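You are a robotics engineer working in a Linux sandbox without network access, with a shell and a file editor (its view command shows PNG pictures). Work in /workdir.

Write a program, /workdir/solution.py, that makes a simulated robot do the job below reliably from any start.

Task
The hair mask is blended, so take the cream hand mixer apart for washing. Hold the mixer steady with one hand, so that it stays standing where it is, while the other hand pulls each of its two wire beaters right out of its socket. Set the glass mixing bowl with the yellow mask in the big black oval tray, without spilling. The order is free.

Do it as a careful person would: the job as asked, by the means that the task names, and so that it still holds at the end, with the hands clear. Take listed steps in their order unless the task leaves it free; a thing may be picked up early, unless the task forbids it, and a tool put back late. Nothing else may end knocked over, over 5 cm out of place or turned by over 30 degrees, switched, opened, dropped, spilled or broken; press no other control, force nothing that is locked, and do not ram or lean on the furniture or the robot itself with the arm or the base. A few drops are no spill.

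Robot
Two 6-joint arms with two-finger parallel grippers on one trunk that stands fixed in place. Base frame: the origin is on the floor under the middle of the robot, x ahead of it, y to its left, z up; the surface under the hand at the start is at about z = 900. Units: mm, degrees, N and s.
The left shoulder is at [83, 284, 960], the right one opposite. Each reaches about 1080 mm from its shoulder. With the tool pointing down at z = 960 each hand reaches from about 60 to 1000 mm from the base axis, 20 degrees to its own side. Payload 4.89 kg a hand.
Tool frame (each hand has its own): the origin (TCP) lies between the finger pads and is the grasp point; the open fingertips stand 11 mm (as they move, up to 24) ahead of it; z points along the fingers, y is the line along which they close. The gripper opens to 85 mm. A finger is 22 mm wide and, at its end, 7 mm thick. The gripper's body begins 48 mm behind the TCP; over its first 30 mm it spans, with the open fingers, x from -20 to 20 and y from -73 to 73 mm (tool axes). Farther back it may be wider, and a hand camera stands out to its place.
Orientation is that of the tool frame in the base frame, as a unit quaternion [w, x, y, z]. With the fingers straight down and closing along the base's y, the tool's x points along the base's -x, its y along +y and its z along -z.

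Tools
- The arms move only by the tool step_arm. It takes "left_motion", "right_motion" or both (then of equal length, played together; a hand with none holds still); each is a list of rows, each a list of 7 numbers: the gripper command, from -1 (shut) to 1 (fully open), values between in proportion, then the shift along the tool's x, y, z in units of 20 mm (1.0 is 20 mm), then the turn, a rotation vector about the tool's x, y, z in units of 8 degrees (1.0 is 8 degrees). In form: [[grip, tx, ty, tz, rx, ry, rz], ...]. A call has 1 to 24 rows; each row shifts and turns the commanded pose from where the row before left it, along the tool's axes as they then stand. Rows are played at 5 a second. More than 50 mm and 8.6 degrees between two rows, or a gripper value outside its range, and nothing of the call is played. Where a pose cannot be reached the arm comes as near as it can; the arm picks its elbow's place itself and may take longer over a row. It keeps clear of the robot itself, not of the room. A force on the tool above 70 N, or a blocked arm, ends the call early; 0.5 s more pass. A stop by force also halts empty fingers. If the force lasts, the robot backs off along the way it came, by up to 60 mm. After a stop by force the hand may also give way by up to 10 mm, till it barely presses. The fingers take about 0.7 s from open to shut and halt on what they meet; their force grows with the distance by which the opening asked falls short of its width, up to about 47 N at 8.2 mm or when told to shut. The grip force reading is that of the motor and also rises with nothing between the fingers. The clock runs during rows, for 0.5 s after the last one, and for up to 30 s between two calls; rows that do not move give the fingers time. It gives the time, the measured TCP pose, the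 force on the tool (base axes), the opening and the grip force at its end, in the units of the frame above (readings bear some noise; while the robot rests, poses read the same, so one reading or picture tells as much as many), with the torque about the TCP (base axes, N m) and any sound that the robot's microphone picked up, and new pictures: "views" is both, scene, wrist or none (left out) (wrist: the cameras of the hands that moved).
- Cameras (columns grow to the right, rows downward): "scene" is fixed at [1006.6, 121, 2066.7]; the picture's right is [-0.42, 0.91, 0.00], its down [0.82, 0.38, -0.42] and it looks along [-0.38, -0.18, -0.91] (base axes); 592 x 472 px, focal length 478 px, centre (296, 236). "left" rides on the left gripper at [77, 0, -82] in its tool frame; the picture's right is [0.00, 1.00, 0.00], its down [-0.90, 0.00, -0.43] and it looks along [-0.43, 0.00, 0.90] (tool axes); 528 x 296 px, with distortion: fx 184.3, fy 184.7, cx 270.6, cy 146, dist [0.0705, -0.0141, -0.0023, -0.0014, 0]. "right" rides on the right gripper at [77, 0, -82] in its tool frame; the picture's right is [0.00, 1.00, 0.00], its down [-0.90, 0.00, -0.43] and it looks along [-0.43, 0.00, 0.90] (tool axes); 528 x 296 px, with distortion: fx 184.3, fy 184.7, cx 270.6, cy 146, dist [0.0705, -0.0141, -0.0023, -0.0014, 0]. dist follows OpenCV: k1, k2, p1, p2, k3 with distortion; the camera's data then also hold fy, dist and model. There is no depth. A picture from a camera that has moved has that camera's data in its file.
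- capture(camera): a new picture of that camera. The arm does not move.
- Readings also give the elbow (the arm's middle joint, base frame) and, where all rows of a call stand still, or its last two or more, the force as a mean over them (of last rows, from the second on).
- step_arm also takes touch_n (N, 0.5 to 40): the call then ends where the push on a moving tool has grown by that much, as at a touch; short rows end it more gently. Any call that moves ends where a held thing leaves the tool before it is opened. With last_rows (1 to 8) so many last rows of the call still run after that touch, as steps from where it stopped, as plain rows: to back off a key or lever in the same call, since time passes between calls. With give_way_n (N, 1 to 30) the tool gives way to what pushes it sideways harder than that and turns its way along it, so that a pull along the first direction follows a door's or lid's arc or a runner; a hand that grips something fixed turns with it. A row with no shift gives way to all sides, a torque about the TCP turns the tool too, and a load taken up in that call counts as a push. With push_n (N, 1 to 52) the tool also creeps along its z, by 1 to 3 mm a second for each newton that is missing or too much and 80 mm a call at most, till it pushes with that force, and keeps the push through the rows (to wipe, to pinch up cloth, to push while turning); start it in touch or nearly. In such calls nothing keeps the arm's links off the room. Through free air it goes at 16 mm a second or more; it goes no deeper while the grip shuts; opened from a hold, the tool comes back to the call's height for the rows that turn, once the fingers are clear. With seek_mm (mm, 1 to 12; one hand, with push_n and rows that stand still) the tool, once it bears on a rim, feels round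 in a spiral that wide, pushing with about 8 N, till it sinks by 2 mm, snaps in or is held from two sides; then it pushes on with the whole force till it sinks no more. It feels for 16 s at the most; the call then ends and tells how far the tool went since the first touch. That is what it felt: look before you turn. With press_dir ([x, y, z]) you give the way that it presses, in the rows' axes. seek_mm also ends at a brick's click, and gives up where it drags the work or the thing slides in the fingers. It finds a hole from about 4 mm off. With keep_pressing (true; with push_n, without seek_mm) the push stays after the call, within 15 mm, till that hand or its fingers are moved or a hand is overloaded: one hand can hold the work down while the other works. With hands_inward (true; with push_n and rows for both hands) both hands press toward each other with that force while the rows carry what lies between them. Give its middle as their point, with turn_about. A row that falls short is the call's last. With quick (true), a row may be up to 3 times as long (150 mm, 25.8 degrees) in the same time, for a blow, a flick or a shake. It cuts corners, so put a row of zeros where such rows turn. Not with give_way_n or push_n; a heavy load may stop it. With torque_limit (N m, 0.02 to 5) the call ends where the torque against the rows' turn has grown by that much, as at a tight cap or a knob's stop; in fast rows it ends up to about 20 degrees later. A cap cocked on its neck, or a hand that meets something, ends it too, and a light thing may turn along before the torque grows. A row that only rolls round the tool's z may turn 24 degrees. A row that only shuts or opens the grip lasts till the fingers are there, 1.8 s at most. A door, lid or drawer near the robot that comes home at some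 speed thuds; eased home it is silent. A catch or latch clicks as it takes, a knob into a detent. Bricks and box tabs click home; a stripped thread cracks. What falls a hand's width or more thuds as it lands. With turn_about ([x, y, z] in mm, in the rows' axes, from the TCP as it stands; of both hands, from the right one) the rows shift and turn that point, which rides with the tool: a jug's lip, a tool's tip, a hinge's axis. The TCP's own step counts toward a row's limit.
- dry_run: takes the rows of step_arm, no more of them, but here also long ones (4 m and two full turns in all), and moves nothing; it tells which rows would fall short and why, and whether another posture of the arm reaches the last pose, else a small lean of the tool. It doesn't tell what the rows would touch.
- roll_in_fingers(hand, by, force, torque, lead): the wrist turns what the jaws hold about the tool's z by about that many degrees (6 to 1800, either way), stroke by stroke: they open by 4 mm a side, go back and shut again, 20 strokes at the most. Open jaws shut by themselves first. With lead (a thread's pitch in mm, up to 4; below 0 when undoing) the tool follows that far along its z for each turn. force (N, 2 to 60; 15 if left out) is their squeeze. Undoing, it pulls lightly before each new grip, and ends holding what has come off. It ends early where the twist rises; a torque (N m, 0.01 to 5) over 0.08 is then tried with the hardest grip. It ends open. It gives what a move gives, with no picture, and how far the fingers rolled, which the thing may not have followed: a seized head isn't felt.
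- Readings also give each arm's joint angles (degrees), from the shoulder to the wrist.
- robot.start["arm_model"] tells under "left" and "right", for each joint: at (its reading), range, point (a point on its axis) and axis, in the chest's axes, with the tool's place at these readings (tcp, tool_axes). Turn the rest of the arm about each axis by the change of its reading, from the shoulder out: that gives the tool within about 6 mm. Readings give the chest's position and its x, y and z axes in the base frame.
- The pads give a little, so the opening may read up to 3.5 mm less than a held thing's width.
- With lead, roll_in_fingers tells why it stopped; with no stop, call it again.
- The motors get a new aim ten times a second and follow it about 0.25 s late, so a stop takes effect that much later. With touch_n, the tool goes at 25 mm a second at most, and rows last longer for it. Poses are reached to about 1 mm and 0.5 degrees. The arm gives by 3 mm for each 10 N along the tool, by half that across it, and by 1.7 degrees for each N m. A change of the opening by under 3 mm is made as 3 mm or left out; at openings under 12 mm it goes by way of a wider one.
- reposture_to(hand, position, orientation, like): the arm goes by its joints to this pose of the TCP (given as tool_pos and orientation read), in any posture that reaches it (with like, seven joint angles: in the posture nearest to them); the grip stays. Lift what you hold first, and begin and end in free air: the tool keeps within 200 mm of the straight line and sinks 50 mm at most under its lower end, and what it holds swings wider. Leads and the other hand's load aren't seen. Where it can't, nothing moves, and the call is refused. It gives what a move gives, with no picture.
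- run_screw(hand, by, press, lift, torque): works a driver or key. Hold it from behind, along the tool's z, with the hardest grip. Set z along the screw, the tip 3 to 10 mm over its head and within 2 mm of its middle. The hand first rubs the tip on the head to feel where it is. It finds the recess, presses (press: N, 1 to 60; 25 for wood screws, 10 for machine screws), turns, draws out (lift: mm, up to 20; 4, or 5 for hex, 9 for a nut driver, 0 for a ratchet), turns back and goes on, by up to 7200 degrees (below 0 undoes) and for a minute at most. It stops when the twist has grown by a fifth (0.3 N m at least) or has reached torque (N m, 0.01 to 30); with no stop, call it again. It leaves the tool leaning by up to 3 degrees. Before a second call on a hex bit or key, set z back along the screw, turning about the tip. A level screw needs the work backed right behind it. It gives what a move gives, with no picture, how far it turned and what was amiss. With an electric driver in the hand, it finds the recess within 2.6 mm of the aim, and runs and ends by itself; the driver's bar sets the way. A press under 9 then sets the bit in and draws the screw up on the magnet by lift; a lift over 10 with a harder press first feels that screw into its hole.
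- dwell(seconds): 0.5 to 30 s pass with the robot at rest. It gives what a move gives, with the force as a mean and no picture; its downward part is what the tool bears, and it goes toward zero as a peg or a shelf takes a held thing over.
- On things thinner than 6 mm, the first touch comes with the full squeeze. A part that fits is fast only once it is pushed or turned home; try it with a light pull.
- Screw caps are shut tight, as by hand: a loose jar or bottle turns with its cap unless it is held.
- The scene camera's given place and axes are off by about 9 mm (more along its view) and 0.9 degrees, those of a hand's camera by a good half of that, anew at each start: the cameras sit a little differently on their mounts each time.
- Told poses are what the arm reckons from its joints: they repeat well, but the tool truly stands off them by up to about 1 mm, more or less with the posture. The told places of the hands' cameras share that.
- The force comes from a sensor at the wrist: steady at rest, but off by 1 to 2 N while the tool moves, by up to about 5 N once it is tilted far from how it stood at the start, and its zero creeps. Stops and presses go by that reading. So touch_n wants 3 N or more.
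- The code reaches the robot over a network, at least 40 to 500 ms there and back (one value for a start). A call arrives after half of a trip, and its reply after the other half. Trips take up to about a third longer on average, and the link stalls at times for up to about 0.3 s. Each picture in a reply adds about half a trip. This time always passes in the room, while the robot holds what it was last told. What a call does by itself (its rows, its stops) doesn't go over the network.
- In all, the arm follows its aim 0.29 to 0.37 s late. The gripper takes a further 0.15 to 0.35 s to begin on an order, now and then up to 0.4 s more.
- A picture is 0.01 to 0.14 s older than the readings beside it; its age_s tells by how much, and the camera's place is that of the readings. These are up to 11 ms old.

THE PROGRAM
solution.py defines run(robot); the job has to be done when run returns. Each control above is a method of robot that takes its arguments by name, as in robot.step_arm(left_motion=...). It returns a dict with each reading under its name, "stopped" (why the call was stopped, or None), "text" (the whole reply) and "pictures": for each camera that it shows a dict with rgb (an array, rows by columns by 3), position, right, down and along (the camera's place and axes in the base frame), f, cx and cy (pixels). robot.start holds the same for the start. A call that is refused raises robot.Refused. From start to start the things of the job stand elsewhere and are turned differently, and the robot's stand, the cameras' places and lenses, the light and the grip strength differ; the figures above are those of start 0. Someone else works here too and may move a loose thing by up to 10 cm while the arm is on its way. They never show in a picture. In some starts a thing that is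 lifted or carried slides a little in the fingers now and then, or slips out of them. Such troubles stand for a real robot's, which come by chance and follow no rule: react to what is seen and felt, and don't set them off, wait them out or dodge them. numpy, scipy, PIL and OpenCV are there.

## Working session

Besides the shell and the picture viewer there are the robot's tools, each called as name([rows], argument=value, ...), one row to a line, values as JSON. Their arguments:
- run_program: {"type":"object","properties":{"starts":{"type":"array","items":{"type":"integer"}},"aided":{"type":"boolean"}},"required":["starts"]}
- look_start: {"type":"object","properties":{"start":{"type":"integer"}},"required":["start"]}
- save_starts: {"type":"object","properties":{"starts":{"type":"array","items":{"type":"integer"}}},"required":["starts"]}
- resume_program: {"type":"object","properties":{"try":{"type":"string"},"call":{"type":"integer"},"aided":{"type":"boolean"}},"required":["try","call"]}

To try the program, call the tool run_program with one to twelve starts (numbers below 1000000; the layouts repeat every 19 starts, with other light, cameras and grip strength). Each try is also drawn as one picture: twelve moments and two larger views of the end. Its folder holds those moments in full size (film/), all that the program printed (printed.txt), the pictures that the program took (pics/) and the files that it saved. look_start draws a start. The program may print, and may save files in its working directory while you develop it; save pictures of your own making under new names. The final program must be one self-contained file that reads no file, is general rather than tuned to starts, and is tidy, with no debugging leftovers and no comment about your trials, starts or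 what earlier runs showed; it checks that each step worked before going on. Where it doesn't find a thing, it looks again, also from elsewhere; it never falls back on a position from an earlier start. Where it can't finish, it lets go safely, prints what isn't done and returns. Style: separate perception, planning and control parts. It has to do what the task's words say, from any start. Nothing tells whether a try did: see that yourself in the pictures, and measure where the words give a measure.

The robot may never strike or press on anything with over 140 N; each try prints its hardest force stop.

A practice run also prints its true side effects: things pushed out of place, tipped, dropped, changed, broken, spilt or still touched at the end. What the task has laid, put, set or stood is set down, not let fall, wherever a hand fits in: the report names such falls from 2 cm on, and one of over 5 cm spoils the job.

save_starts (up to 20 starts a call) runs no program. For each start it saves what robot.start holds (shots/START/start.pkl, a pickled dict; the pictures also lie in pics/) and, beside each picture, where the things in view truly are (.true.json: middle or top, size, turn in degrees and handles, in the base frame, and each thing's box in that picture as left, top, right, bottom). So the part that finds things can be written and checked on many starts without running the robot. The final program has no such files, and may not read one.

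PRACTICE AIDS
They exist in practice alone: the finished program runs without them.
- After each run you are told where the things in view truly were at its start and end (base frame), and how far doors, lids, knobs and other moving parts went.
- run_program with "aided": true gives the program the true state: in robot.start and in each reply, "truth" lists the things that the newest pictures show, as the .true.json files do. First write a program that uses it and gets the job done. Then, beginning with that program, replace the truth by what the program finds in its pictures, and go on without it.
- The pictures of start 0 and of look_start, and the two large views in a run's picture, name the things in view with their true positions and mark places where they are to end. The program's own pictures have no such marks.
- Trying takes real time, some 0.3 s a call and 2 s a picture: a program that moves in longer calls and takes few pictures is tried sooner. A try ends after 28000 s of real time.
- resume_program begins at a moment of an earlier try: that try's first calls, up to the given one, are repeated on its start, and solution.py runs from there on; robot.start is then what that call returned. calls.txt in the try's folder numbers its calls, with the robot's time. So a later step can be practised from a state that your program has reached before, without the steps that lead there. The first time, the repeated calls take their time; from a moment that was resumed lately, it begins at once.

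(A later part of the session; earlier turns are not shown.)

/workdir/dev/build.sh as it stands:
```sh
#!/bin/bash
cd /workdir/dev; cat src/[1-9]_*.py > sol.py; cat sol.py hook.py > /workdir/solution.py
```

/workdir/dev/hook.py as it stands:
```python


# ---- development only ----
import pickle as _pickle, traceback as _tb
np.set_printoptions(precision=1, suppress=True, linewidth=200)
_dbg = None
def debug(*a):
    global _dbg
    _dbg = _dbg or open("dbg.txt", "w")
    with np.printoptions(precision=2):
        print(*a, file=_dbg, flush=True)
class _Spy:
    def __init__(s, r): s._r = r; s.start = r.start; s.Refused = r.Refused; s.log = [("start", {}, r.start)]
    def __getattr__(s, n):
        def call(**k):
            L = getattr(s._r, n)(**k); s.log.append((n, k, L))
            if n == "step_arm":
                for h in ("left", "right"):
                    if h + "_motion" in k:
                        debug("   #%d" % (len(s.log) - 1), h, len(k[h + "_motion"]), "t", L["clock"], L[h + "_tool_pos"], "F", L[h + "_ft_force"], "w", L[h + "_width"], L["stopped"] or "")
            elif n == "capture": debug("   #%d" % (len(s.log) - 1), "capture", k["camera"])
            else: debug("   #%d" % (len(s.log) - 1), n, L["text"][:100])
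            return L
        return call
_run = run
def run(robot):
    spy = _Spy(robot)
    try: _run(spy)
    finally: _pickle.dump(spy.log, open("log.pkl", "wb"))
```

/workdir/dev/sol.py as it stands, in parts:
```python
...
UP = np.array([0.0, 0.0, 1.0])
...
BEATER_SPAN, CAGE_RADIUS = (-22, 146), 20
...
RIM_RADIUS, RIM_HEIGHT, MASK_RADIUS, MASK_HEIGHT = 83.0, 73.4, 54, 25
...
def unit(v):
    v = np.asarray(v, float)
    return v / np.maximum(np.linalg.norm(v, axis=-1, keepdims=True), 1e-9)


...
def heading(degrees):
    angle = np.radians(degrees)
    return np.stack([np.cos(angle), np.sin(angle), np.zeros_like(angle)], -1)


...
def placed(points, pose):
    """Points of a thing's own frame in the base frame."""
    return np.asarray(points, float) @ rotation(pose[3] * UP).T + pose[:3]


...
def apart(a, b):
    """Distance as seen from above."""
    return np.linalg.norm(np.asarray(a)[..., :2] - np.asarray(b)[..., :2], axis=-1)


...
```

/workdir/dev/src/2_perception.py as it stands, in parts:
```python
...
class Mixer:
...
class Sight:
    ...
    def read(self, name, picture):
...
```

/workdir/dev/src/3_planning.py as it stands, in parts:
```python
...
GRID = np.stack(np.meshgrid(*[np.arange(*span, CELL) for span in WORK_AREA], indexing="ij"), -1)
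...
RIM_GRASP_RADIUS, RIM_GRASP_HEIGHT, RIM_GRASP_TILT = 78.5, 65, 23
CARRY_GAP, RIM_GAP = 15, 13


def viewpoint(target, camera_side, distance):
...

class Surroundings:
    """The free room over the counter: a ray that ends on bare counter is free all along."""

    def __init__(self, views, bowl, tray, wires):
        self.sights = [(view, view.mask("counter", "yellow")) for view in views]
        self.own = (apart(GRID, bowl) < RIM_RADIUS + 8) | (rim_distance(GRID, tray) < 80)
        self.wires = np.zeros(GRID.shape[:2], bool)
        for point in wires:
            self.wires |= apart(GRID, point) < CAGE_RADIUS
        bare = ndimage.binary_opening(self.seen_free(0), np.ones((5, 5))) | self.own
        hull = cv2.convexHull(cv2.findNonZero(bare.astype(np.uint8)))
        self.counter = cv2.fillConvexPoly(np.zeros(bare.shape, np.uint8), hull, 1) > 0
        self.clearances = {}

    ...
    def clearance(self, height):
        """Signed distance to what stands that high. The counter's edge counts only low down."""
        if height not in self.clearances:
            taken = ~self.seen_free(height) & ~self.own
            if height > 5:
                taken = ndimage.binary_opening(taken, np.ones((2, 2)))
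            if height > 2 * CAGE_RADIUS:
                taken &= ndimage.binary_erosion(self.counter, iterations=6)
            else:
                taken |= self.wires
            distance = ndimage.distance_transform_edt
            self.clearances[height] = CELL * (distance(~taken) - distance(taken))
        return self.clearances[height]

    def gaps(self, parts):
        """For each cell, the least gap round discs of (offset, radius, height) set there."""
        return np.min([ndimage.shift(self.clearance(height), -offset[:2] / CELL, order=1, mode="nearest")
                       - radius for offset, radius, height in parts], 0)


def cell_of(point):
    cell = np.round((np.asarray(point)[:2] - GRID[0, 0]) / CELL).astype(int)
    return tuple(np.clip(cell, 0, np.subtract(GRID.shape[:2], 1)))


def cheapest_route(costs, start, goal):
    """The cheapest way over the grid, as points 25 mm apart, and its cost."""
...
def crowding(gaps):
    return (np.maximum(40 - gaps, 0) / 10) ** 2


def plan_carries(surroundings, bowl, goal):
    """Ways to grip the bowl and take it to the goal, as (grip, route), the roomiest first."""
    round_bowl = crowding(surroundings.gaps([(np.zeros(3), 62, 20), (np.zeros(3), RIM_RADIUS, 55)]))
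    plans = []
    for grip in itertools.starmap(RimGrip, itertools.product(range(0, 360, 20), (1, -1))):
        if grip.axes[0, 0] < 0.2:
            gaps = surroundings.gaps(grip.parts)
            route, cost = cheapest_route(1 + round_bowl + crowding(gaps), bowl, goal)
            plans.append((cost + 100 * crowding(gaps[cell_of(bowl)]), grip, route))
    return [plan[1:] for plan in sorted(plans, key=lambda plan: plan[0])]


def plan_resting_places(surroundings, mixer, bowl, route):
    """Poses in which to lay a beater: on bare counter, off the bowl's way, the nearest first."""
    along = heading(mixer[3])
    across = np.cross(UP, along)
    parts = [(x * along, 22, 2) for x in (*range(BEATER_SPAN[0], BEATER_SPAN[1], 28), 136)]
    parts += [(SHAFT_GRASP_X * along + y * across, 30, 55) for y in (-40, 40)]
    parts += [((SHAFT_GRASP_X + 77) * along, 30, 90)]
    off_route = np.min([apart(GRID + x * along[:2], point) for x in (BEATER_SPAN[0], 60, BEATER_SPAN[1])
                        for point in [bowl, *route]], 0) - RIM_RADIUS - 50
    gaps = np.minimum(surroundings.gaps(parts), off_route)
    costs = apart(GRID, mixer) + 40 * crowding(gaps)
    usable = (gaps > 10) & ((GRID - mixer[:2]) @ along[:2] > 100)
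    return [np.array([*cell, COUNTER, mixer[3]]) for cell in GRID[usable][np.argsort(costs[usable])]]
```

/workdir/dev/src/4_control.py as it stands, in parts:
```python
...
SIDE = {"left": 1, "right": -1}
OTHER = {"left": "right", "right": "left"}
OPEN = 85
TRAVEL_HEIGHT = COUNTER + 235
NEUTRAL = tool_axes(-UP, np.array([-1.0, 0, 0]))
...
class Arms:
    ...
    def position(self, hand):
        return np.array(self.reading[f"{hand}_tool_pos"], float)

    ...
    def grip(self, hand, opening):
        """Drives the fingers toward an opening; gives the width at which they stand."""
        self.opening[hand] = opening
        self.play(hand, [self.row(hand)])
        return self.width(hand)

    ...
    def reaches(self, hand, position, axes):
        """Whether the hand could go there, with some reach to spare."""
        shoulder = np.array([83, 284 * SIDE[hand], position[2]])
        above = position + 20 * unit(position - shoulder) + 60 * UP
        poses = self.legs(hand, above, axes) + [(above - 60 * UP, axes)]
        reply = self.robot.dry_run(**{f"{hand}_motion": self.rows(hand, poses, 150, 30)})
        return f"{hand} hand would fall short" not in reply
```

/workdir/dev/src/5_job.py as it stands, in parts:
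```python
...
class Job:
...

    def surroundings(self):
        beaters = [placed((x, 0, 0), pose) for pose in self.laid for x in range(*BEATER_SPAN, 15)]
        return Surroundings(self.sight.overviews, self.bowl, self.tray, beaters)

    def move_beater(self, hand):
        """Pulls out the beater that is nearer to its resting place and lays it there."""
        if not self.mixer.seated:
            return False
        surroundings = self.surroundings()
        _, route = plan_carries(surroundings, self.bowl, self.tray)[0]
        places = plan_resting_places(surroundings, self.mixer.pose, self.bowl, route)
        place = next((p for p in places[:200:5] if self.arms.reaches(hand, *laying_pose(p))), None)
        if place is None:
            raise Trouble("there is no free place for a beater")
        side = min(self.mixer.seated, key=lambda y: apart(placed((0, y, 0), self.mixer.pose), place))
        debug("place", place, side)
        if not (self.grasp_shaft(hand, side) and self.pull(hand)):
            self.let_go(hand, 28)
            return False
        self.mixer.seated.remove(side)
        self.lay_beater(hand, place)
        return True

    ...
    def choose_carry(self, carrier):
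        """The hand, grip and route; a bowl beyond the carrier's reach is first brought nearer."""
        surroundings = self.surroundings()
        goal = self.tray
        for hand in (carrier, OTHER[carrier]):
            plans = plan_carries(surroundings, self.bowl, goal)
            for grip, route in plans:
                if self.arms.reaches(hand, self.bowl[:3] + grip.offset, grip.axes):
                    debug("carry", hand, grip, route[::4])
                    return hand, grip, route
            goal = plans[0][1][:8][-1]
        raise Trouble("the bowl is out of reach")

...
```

View /workdir/tmp/a.png

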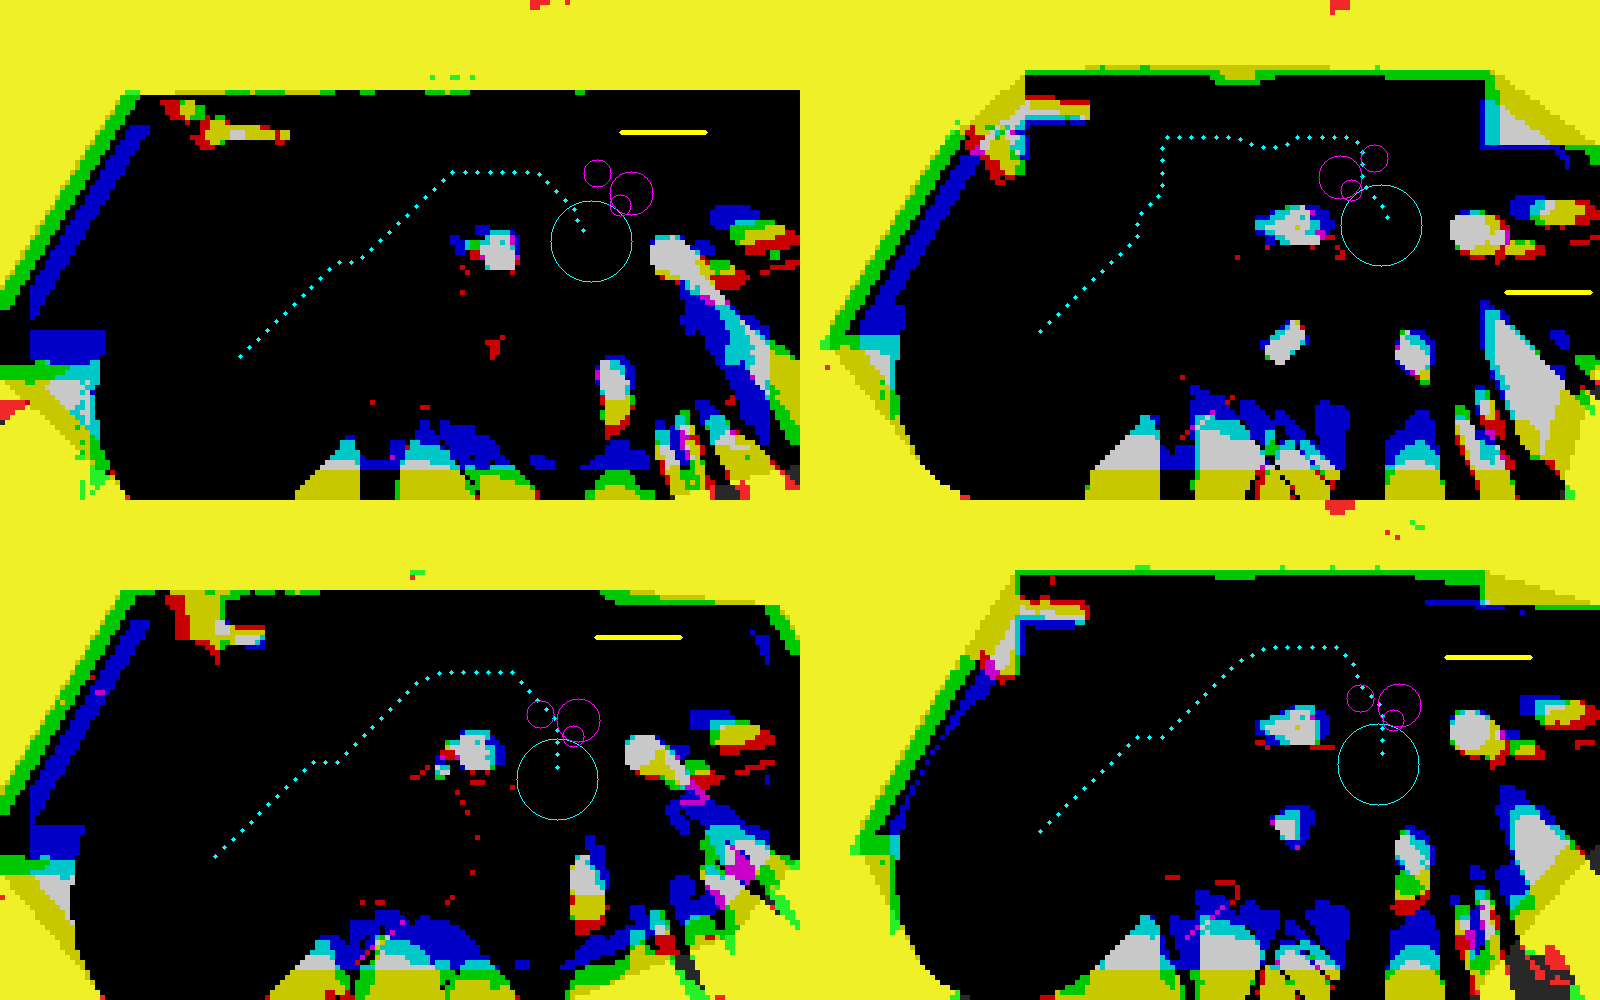

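```bash
cd /workdir/dev && python - <<'E'
s=open('src/3_planning.py').read()
s=s.replace('''    def __init__(self, views, bowl, tray, wires):
''','''    def __init__(self, views, bowl, tray, known):
''').replace('''        self.wires = np.zeros(GRID.shape[:2], bool)
        for point in wires:
            self.wires |= apart(GRID, point) < CAGE_RADIUS
''','''        self.known = known
''').replace('''            else:
                taken |= self.wires
''','''            for point, radius, top in self.known:
                if top >= height:
                    taken |= apart(GRID, point) < radius
''')
s=s.replace('''class Surroundings:''','''def known_obstacles(mixer, laid):
    """The mixer and the beaters as upright cylinders of (place, radius, height)."""
    shaft = range(BEATER_SPAN[0], BEATER_SPAN[1], 14)
    known = [(placed((x, 0, 0), pose), CAGE_RADIUS, 2 * CAGE_RADIUS) for pose in laid for x in shaft]
    if mixer is not None:
        known += [(placed((x, 0, 0), mixer.pose), radius, 180)
                  for x, radius in ((-33, 44), (-80, 18), (-112, 20))]
        known += [(placed((x, y, 0), mixer.pose), CAGE_RADIUS, 180) for y in mixer.seated for x in shaft]
    return known


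class Surroundings:''')
s=s.replace('''def plan_carries(surroundings, bowl, goal):''','''def plan_carries(surroundings, bowl, goal, shoulder):''')
s=s.replace('''            plans.append((cost + 100 * crowding(gaps[cell_of(bowl)]), grip, route))''','''            facing = heading(grip.azimuth)[:2] @ unit(shoulder[:2] - bowl[:2])
            plans.append((cost + 100 * crowding(gaps[cell_of(bowl)]) - 300 * facing, grip, route))''')
s=s.replace('''def plan_resting_places(surroundings, mixer, bowl, route):
    """Poses in which to lay a beater: on bare counter, off the bowl's way, the nearest first."""
''','''def plan_resting_places(surroundings, mixer, bowl, tray):
    """Poses in which to lay a beater: on bare counter, off the bowl's way, the nearest first."""
    route, _ = cheapest_route(1 + crowding(surroundings.gaps(BOWL_PARTS)), bowl, tray)
''').replace("crowding(surroundings.gaps([(np.zeros(3), 62, 20), (np.zeros(3), RIM_RADIUS, 55)]))","crowding(surroundings.gaps(BOWL_PARTS))")
s=s.replace("CARRY_GAP, RIM_GAP = 15, 13\n","CARRY_GAP, RIM_GAP = 15, 13\nBOWL_PARTS = [(np.zeros(3), 62, 20), (np.zeros(3), RIM_RADIUS, 55)]\n")
s=s.replace("- RIM_RADIUS - 50","- RIM_RADIUS - 30").replace("40 * crowding(gaps)\n    usable","80 * crowding(gaps)\n    usable")
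open('src/3_planning.py','w').write(s)
s=open('src/5_job.py').read()
s=s.replace('''    def surroundings(self):
        beaters = [placed((x, 0, 0), pose) for pose in self.laid for x in range(*BEATER_SPAN, 15)]
        return Surroundings(self.sight.overviews, self.bowl, self.tray, beaters)
''','''    def surroundings(self, mixer):
        return Surroundings(self.sight.overviews, self.bowl, self.tray, known_obstacles(mixer, self.laid))
''').replace('''        surroundings = self.surroundings()
        _, route = plan_carries(surroundings, self.bowl, self.tray)[0]
        places = plan_resting_places(surroundings, self.mixer.pose, self.bowl, route)
''','''        surroundings = self.surroundings(Mixer(self.mixer.pose, []))
        places = plan_resting_places(surroundings, self.mixer.pose, self.bowl, self.tray)
''').replace("surroundings = self.surroundings()","surroundings = self.surroundings(self.mixer)").replace("plan_carries(surroundings, self.bowl, goal)","plan_carries(surroundings, self.bowl, goal, SHOULDER[hand])")
open('src/5_job.py','w').write(s)
s=open('src/4_control.py').read()
s=s.replace('OPEN = 85\n','SHOULDER = {hand: np.array([83, 284 * side, 960]) for hand, side in SIDE.items()}\nOPEN = 85\n').replace('''        shoulder = np.array([83, 284 * SIDE[hand], position[2]])
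        above = position + 20 * unit(position - shoulder) + 60 * UP
''','''        above = position + 20 * unit(position - SHOULDER[hand]) + 60 * UP
''')
open('src/4_control.py','w').write(s)
E
./build.sh; python -c "import sol"
```

```text
(no output)
```

run_program(starts=[2,7], aided=true)

```text
start 2: the program ran to its end; ended at 136 s after 85 calls; force stops 0; side effects: none; picture: runs/007_start2/film.png
truly, at the start (base frame, mm): hand mixer middle [554.0, 167.0, 988.0], turned -88.0 degrees; left mixer spindle middle [524.0, 217.0, 1051.0], turned to -0.0 degrees (shut 0.0, open 360.0); right mixer spindle middle [567.0, 217.0, 1051.0], turned to 0.0 degrees (shut 0.0, open 360.0); glass mixing bowl middle [572.0, 334.0, 937.0], turned -95.0 degrees; black tray top [758.0, -324.0, 904.0], turned -28.0 degrees; right beater middle [567.0, 292.0, 1051.0], turned 90.0 degrees; left beater middle [524.0, 292.0, 1051.0], turned 90.0 degrees; green lid of the storage pot middle [555.0, 535.0, 962.0], turned -84.0 degrees; white storage pot middle [555.0, 535.0, 933.0], turned -84.0 degrees; mixer eject button middle [545.0, 103.0, 1044.0], slid to -0.0 (shut 0.0, open 7.0); brown lid of the conditioner jar middle [790.0, 423.0, 987.0], turned 120.0 degrees; mixer speed slider middle [542.0, 101.0, 1001.0], slid to -0.0 (shut 0.0, open 24.0); jar of deep conditioner middle [790.0, 423.0, 945.0], turned 120.0 degrees; spoon middle [585.0, 705.0, 909.0], turned -82.0 degrees; measuring jug middle [765.0, 725.0, 972.0], turned -125.0 degrees; lid middle [905.0, 565.0, 974.0], turned -80.0 degrees
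truly, at the end (base frame, mm): hand mixer middle [554.0, 168.0, 988.0], turned -90.0 degrees; glass mixing bowl middle [754.0, -316.0, 941.0], turned -93.0 degrees; black tray top [758.0, -324.0, 904.0], turned -28.0 degrees; green lid of the storage pot middle [555.0, 535.0, 962.0], turned -84.0 degrees; white storage pot middle [555.0, 535.0, 933.0], turned -84.0 degrees; left beater middle [422.0, 394.0, 912.0], turned -16.0 degrees; spoon middle [585.0, 705.0, 909.0], turned -82.0 degrees; silicone spatula middle [518.0, 810.0, 906.0], turned -87.0 degrees; comb middle [310.0, -310.0, 902.0], turned -95.0 degrees
truly, parts that move: left mixer spindle turns from 0 (shut) to 360 (open) degrees: -0 at the start, -0 to -0 on the way, 0 at the end; right mixer spindle turns from 0 (shut) to 360 (open) degrees: 0 at the start, 0 to 0 on the way, -0 at the end; mixer eject button slides from 0 (shut) to 7 (open) mm: -0 at the start, -0 to -0 on the way, -0 at the end; mixer speed slider slides from 0 (shut) to 24 (open) mm: -0 at the start, -0 to -0 on the way, -0 at the end

start 7: the program ran to its end; ended at 129 s after 82 calls; force stops 0; side effects: none; picture: runs/007_start7/film.png
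truly, at the start (base frame, mm): hand mixer middle [554.0, 167.0, 988.0], turned -88.0 degrees; left mixer spindle middle [524.0, 217.0, 1051.0], turned to -0.0 degrees (shut 0.0, open 360.0); right mixer spindle middle [567.0, 217.0, 1051.0], turned to 0.0 degrees (shut 0.0, open 360.0); glass mixing bowl middle [623.0, 351.0, 937.0], turned -87.0 degrees; black tray top [758.0, -324.0, 904.0], turned -28.0 degrees; mixer eject button middle [545.0, 103.0, 1044.0], slid to -0.0 (shut 0.0, open 7.0); mixer speed slider middle [542.0, 101.0, 1001.0], slid to -0.0 (shut 0.0, open 24.0); left beater middle [524.0, 292.0, 1051.0], turned 90.0 degrees; right beater middle [567.0, 292.0, 1051.0], turned 90.0 degrees; green lid of the storage pot middle [555.0, 535.0, 962.0], turned -84.0 degrees; white storage pot middle [555.0, 535.0, 933.0], turned -84.0 degrees; comb middle [310.0, -310.0, 902.0], turned -95.0 degrees; brown lid of the conditioner jar middle [790.0, 423.0, 987.0], turned 120.0 degrees; mixer cord middle [822.0, 33.0, 933.0]
truly, at the end (base frame, mm): hand mixer middle [554.0, 167.0, 988.0], turned -90.0 degrees; left mixer spindle middle [524.0, 218.0, 1051.0], turned to -0.0 degrees (shut 0.0, open 360.0); glass mixing bowl middle [760.0, -320.0, 941.0], turned -89.0 degrees; black tray top [758.0, -324.0, 904.0], turned -28.0 degrees; green lid of the storage pot middle [555.0, 535.0, 962.0], turned -84.0 degrees; white storage pot middle [555.0, 535.0, 933.0], turned -84.0 degrees; left beater middle [444.0, 403.0, 912.0], turned -17.0 degrees; spoon middle [585.0, 705.0, 909.0], turned -82.0 degrees; silicone spatula middle [518.0, 810.0, 906.0], turned -87.0 degrees; comb middle [310.0, -310.0, 902.0], turned -95.0 degrees
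truly, parts that move: left mixer spindle turns from 0 (shut) to 360 (open) degrees: -0 at the start, -0 to -0 on the way, -0 at the end; right mixer spindle turns from 0 (shut) to 360 (open) degrees: 0 at the start, 0 to 0 on the way, 0 at the end; mixer eject button slides from 0 (shut) to 7 (open) mm: -0 at the start, -0 to -0 on the way, -0 at the end; mixer speed slider slides from 0 (shut) to 24 (open) mm: -0 at the start, -0 to -0 on the way, -0 at the end
```

```bash
cd /workdir && cut -c1-230 runs/007_start7/dbg.txt; cat runs/007_start7/printed.txt
```

```text
   #1 capture scene
   #2 capture scene
   #3 capture scene
   #4 left 6 t 3.5 [385.1, 554.4, 1226.4] F [1.1, 0.1, -0.1] w 85.1 
   #5 capture left
   #6 right 14 t 7.3 [538.9, 141.3, 1145.3] F [0.1, -0.2, 0.1] w 85.1 
   #7 capture right
home mixer right [531.86 233.31 900.    94.44] [544.09 227.88 900.    91.25] [545.74 230.93 900.71  89.8 ] [0.61 0.58 0.63] True [-4.1  -3.11 -4.63  0.14 -0.13 -0.3 ]
mixer Mixer(pose=array([545.74, 230.93, 900.71,  89.8 ]), seated=[21.5, -21.5]) [0.58 0.63]
   #8 right 3 t 9.0 [546.1, 139.1, 1146.2] F [0.0, 0.1, -0.2] w 85.1 
   #9 right 1 t 10.5 [546.0, 139.2, 1146.3] F [-0.3, 0.0, -0.3] w 55.1 
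   #10 right 3 t 11.8 [545.0, 138.6, 1115.3] F [0.0, 0.1, -0.1] w 55.1 
   #11 right 6 t 15.3 [545.5, 139.1, 1055.8] F [-0.2, -0.3, 0.7] w 55.1 
   #12 right 1 t 16.8 [545.4, 139.1, 1055.9] F [-0.5, 0.6, 1.0] w 21.5 
   #13 dry_run every row is in reach
place [720.  490.  900.   89.8] -21.5
   #14 left 14 t 20.6 [569.0, 286.4, 1135.3] F [0.1, 1.6, 0.0] w 85.1 
   #15 capture left
shaft [544.49 228.21 898.51  88.59] [0.42 0.5  0.48] True [ 1.34 -0.66  9.36  0.13  0.21 -0.15]
   #16 left 1 t 22.6 [568.8, 286.5, 1135.4] F [0.2, 1.4, 0.1] w 28.1 
   #17 left 3 t 23.9 [567.2, 283.9, 1109.3] F [0.6, 0.6, 0.4] w 28.1 
   #18 left 6 t 27.0 [567.3, 283.9, 1059.5] F [0.3, 0.6, -0.4] w 28.1 
   #19 left 1 t 28.5 [567.3, 283.9, 1059.5] F [0.1, 0.4, 0.2] w 4.8 
   #20 left 14 t 32.0 [567.5, 331.5, 1059.4] F [0.5, 0.2, -0.4] w 5.2 
   #21 left 8 t 34.3 [719.9, 545.6, 1059.4] F [1.0, 0.1, -0.2] w 4.8 
   #22 left 5 t 36.0 [720.4, 544.7, 939.7] F [0.9, 0.3, -0.2] w 4.8 
   #23 left 9 t 38.1 [720.1, 544.7, 925.8] F [1.2, 0.6, 1.0] w 4.8 stopped in row 8 (left hand): the force on the tool changed by as much as was asked; the commanded pose now lies on the row's line, as far along as the tool got
   #24 left 1 t 39.5 [720.0, 544.7, 925.8] F [0.8, 0.2, 0.6] w 28.1 
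   #25 left 7 t 41.5 [720.3, 515.2, 1135.4] F [0.9, 0.9, -0.2] w 28.1 
   #26 left 14 t 45.0 [700.1, 545.0, 1226.5] F [0.9, 0.9, -0.6] w 85.1 
   #27 capture left
laid [725.19 489.83 900.01  88.65]
   #28 dry_run every row is in reach
place [440.  340.  900.   89.8] 21.5
   #29 left 14 t 49.1 [525.1, 285.6, 1136.6] F [0.7, 1.3, -0.2] w 85.1 
   #30 capture left
shaft [545.   230.73 900.37  89.36] [0.5  0.59] True [ 1.29 -0.62  9.36  0.17  0.24 -0.15]
   #31 left 1 t 50.9 [525.1, 285.6, 1136.7] F [0.6, 1.5, -0.1] w 28.5 
   #32 left 3 t 52.2 [523.9, 285.6, 1110.6] F [1.5, -0.1, 1.1] w 28.5 
   #33 left 6 t 55.3 [524.4, 285.4, 1060.7] F [0.6, 0.1, 0.5] w 28.5 
   #34 left 1 t 56.8 [524.4, 285.3, 1060.6] F [0.4, 0.2, 0.2] w 5.2 
   #35 left 14 t 60.3 [524.6, 333.9, 1060.8] F [0.1, -0.4, -0.1] w 5.2 
   #36 left 5 t 62.0 [439.9, 394.8, 1060.4] F [1.0, 0.6, 0.2] w 5.2 
   #37 left 5 t 63.7 [440.7, 395.4, 940.0] F [0.7, 0.9, 0.7] w 5.2 
   #38 left 9 t 65.8 [440.8, 395.6, 925.8] F [0.3, 1.0, 0.6] w 5.2 stopped in row 7 (left hand): the force on the tool changed by as much as was asked; the commanded pose now lies on the row's line, as far along as the tool got
   #39 left 1 t 67.1 [440.8, 395.6, 925.8] F [0.1, 0.5, 0.8] w 28.1 
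   #40 left 7 t 69.2 [440.1, 365.3, 1135.5] F [0.9, 0.5, -0.1] w 28.1 
   #41 left 14 t 72.7 [419.3, 395.0, 1226.3] F [1.1, 0.3, -0.6] w 85.1 
   #42 capture left
laid [441.   339.93 900.    81.87]
   #43 left 7 t 75.1 [378.9, 580.6, 1249.5] F [1.6, 0.7, 0.0] w 85.1 
   #44 right 1 t 76.6 [545.2, 139.4, 1055.9] F [0.5, -0.2, 0.2] w 50.0 
   #45 right 4 t 78.1 [545.5, 139.6, 1135.3] F [-0.2, 0.2, -0.4] w 50.0 
   #46 right 3 t 79.4 [544.8, 139.1, 1145.6] F [0.0, -0.1, -0.3] w 85.1 
   #47 capture right
home mixer right [545.74 230.93 900.71  89.8 ] [549.05 227.67 900.    88.57] [547.22 231.04 900.8   87.51] [0.58 0.14 0.18] True [-4.13 -3.13 -4.63  0.13 -0.12 -0.31]
mixer Mixer(pose=array([547.22, 231.04, 900.8 ,  87.51]), seated=[]) [0.14 0.19]
   #48 capture scene
   #49 right 14 t 83.6 [466.2, 18.3, 1225.8] F [0.7, -0.1, -0.3] w 85.1 
   #50 capture right
   #51 right 9 t 85.7 [522.0, 187.7, 1213.9] F [0.2, -0.4, 0.1] w 85.1 
   #52 capture right
home bowl right [617.09 356.64 900.     0.  ] [625. 349. 900.   0.] [624.53 350.49 901.19  -0.  ] [0.66] True [-4.15 -3.2  -4.61  0.1  -0.1  -0.29]
   #53 dry_run every row is in reach
carry right RimGrip(azimuth=180, turn=1) [[ 639.46  330.72]
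 [ 729.61  296.88]
 [ 805.49  234.51]
 [ 803.39  137.52]
 [ 767.86   49.82]
 [ 759.13  -46.51]
 [ 758.13 -145.6 ]
 [ 757.14 -244.69]]
   #54 right 14 t 89.8 [473.2, 349.5, 1136.3] F [0.6, 0.1, -0.3] w 85.1 
   #55 right 1 t 91.5 [473.2, 349.3, 1136.4] F [0.8, 0.0, -0.2] w 36.6 
   #56 capture right
bowl [623.03 350.24 901.9   -0.  ] [0.63]
   #57 right 5 t 93.4 [517.4, 350.2, 1031.5] F [0.6, -0.5, 0.0] w 36.6 
   #58 capture right
bowl [623.32 350.28 900.74  -0.  ] [0.65]
   #59 right 7 t 97.6 [544.0, 350.2, 966.0] F [0.4, -0.3, -0.2] w 36.6 
   #60 capture right
   #61 right 1 t 100.1 [544.9, 350.3, 965.0] F [0.2, 0.3, -1.1] w 3.3 
   #62 capture right
   #63 right 3 t 102.4 [544.2, 350.1, 980.6] F [0.3, 0.0, -4.9] w 3.3 
   #64 capture right
leg [623.32 350.28 915.  ] True -3.5 0.9644978740199223 [ 0.3  0.  -4.9]
   #65 right 9 t 105.1 [691.5, 269.8, 981.0] F [0.5, 0.0, -4.9] w 3.3 
   #66 capture right
leg [770.45 269.55 915.  ] True -4.0 0.9443215977540309 [ 0.5  0.  -4.9]
   #67 right 9 t 107.8 [723.7, 112.8, 980.9] F [0.4, -0.2, -4.7] w 3.3 
   #68 capture right
leg [801.63 112.81 915.  ] True -3.0 0.9388947144526969 [ 0.4 -0.2 -4.7]
   #69 right 6 t 109.9 [681.4, 28.4, 979.9] F [0.7, 0.1, -5.3] w 3.3 
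   #70 capture right
leg [759.88  27.81 915.  ] True -3.0 0.9573703554997302 [ 0.7  0.1 -5.3]
   #71 capture scene
   #72 right 17 t 114.5 [679.4, -269.7, 985.0] F [0.8, -0.1, -4.8] w 3.3 
   #73 capture right
leg [ 756.89 -269.46  919.  ] True -3.0 0.9101050034214017 [ 0.8 -0.1 -4.8]
   #74 right 4 t 116.2 [677.5, -318.8, 984.4] F [0.5, 0.5, -4.6] w 3.3 
   #75 capture right
leg [ 756.39 -319.    919.  ] True -3.0 0.9149717647285276 [ 0.5  0.5 -4.6]
   #76 right 24 t 118.6 [678.4, -319.1, 968.4] F [0.6, 0.5, -2.7] w 3.3 stopped in row 8 (right hand): the force on the tool changed by as much as was asked; the commanded pose now lies on the row's line, as far along as the tool 
   #77 right 1 t 120.1 [678.3, -319.1, 968.4] F [0.2, -0.3, -0.3] w 35.9 
   #78 right 7 t 122.2 [606.6, -319.1, 1135.0] F [0.6, -0.3, -0.3] w 35.9 
   #79 right 14 t 125.7 [680.6, -324.4, 1207.0] F [0.2, -0.2, 0.2] w 85.1 
   #80 capture right
home bowl right [ 756.  -318.8  900.     0. ] [ 759.1 -320.6  900.     0. ] [ 767.31 -320.3   897.98    0.  ] [0.74] True [-4.19 -3.2  -4.63  0.11 -0.09 -0.31]
   #81 right 11 t 128.9 [380.1, -580.0, 1249.6] F [0.5, 0.1, 0.4] w 85.1 
   #82 capture scene
```

View /workdir/runs/007_start7/film.png

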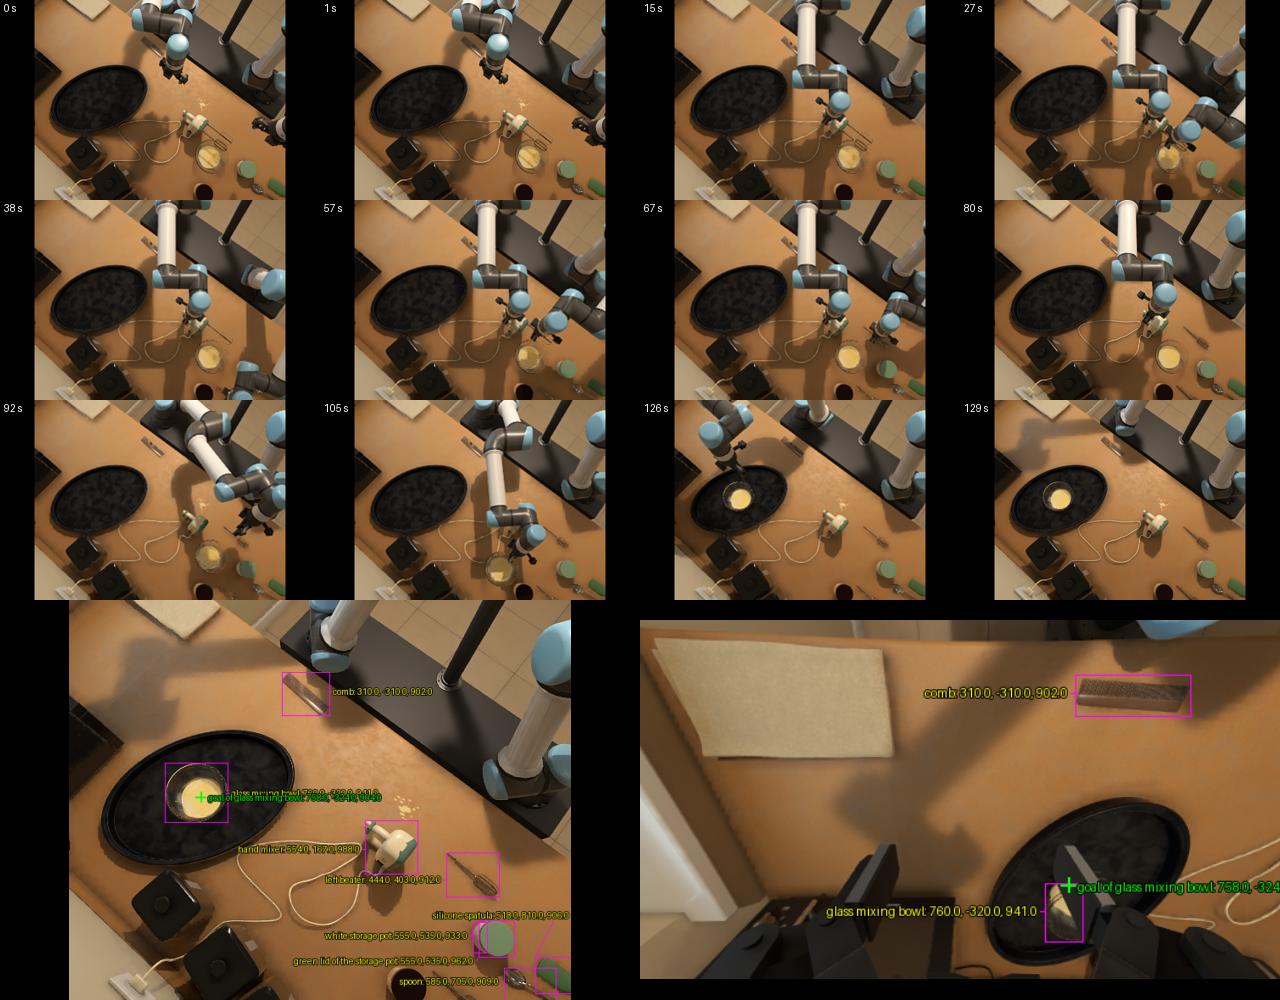

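```bash
cd /workdir/dev; ls; wc -l src/*.py; cat build.sh; cat hook.py; cat src/1_geometry.py
```

```text
M.npy
M_box.npy
P.json
P_box.json
aided1.py
base.py
build.sh
cam0.py
col.py
core.py
data.py
ev1.py
ev2.py
grid.py
hook.py
kin.py
learn.py
learn2.py
m0.py
m1.py
mont.py
show.py
slip.py
sol.py
src
v1.py
v2.py
v3.py
v4.py
v5.py
   80 src/1_geometry.py
  383 src/2_perception.py
  186 src/3_planning.py
  120 src/4_control.py
  281 src/5_job.py
 1050 total
#!/bin/bash
cd /workdir/dev; cat src/[1-9]_*.py > sol.py; cat sol.py hook.py > /workdir/solution.py


# ---- development only ----
import pickle as _pickle, traceback as _tb
np.set_printoptions(precision=1, suppress=True, linewidth=200)
_dbg = None
def debug(*a):
    global _dbg
    _dbg = _dbg or open("dbg.txt", "w")
    with np.printoptions(precision=2):
        print(*a, file=_dbg, flush=True)
class _Spy:
    def __init__(s, r): s._r = r; s.start = r.start; s.Refused = r.Refused; s.log = [("start", {}, r.start)]
    def __getattr__(s, n):
        def call(**k):
            L = getattr(s._r, n)(**k); s.log.append((n, k, L))
            if n == "step_arm":
                for h in ("left", "right"):
                    if h + "_motion" in k:
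                        debug("   #%d" % (len(s.log) - 1), h, len(k[h + "_motion"]), "t", L["clock"], L[h + "_tool_pos"], "F", L[h + "_ft_force"], "w", L[h + "_width"], L["stopped"] or "")
            elif n == "capture": debug("   #%d" % (len(s.log) - 1), "capture", k["camera"])
            else: debug("   #%d" % (len(s.log) - 1), n, L["text"][:100])
            return L
        return call
_run = run
def run(robot):
    spy = _Spy(robot)
    try: _run(spy)
    finally: _pickle.dump(spy.log, open("log.pkl", "wb"))
"""Pull both beaters out of a standing hand mixer, then set the mixing bowl in the oval tray.

Parts: geometry, perception, planning, control, and the job that uses them.
Units are mm, degrees and N. The pose of a thing is (x, y, z, yaw) in the base frame.
"""
import itertools
from dataclasses import dataclass

import cv2
import numpy as np
from scipy import ndimage, sparse
from scipy.sparse import csgraph
from scipy.spatial.transform import Rotation

# ======================================================================================
# Geometry
# ======================================================================================

UP = np.array([0.0, 0.0, 1.0])
COUNTER = 900.0
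WORK_AREA = ((100, 1100), (-800, 800))

# A hand's camera in the tool frame.
HAND_CAMERA = {"position": (77, 0, -82), "right": (0, 1, 0),
               "down": (-0.9026, 0, -0.4305), "along": (-0.4305, 0, 0.9026)}

# The mixer's frame lies on the counter under the middle of its sockets, x along the beaters.
BODY_MIDDLE, BODY_HALF, BODY_POWERS = (-33.3, 0, 85.5), (35.8, 40.7, 95.8), (0.58, 0.58, 0.31)
SHAFT_HEIGHT, SHAFT_SIDES, SHAFT_THICKNESS = 151.0, (21.5, -21.5), 5.0
BEATER_SPAN, CAGE_RADIUS = (-22, 146), 20
HANDLE_RADIUS = 10.6

# The frames of the bowl and the tray lie in the middle of their undersides.
RIM_RADIUS, RIM_HEIGHT, MASK_RADIUS, MASK_HEIGHT = 83.0, 73.4, 54, 25
TRAY_HALF, TRAY_HEIGHT, TRAY_FLOOR = np.array([282, 182, 1]), 41, 4


def unit(v):
    v = np.asarray(v, float)
    return v / np.maximum(np.linalg.norm(v, axis=-1, keepdims=True), 1e-9)


def rotation(degrees):
    return Rotation.from_rotvec(np.asarray(degrees, float), degrees=True).as_matrix()


def heading(degrees):
    angle = np.radians(degrees)
    return np.stack([np.cos(angle), np.sin(angle), np.zeros_like(angle)], -1)


def ring(count):
    return heading(np.arange(count) * 360 / count)


def lattice(*axes):
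    return np.stack(np.meshgrid(*axes, indexing="ij"), -1).reshape(-1, len(axes)).astype(float)


def placed(points, pose):
    """Points of a thing's own frame in the base frame."""
    return np.asarray(points, float) @ rotation(pose[3] * UP).T + pose[:3]


def relative(points, pose):
    """Points of the base frame in a thing's own frame."""
    return (np.asarray(points, float) - pose[:3]) @ rotation(pose[3] * UP)


def apart(a, b):
    """Distance as seen from above."""
    return np.linalg.norm(np.asarray(a)[..., :2] - np.asarray(b)[..., :2], axis=-1)


def tool_axes(fingers, camera_side):
    z = unit(fingers)
    x = unit(camera_side - z * (z @ camera_side))
    return np.column_stack([x, np.cross(z, x), z])
```

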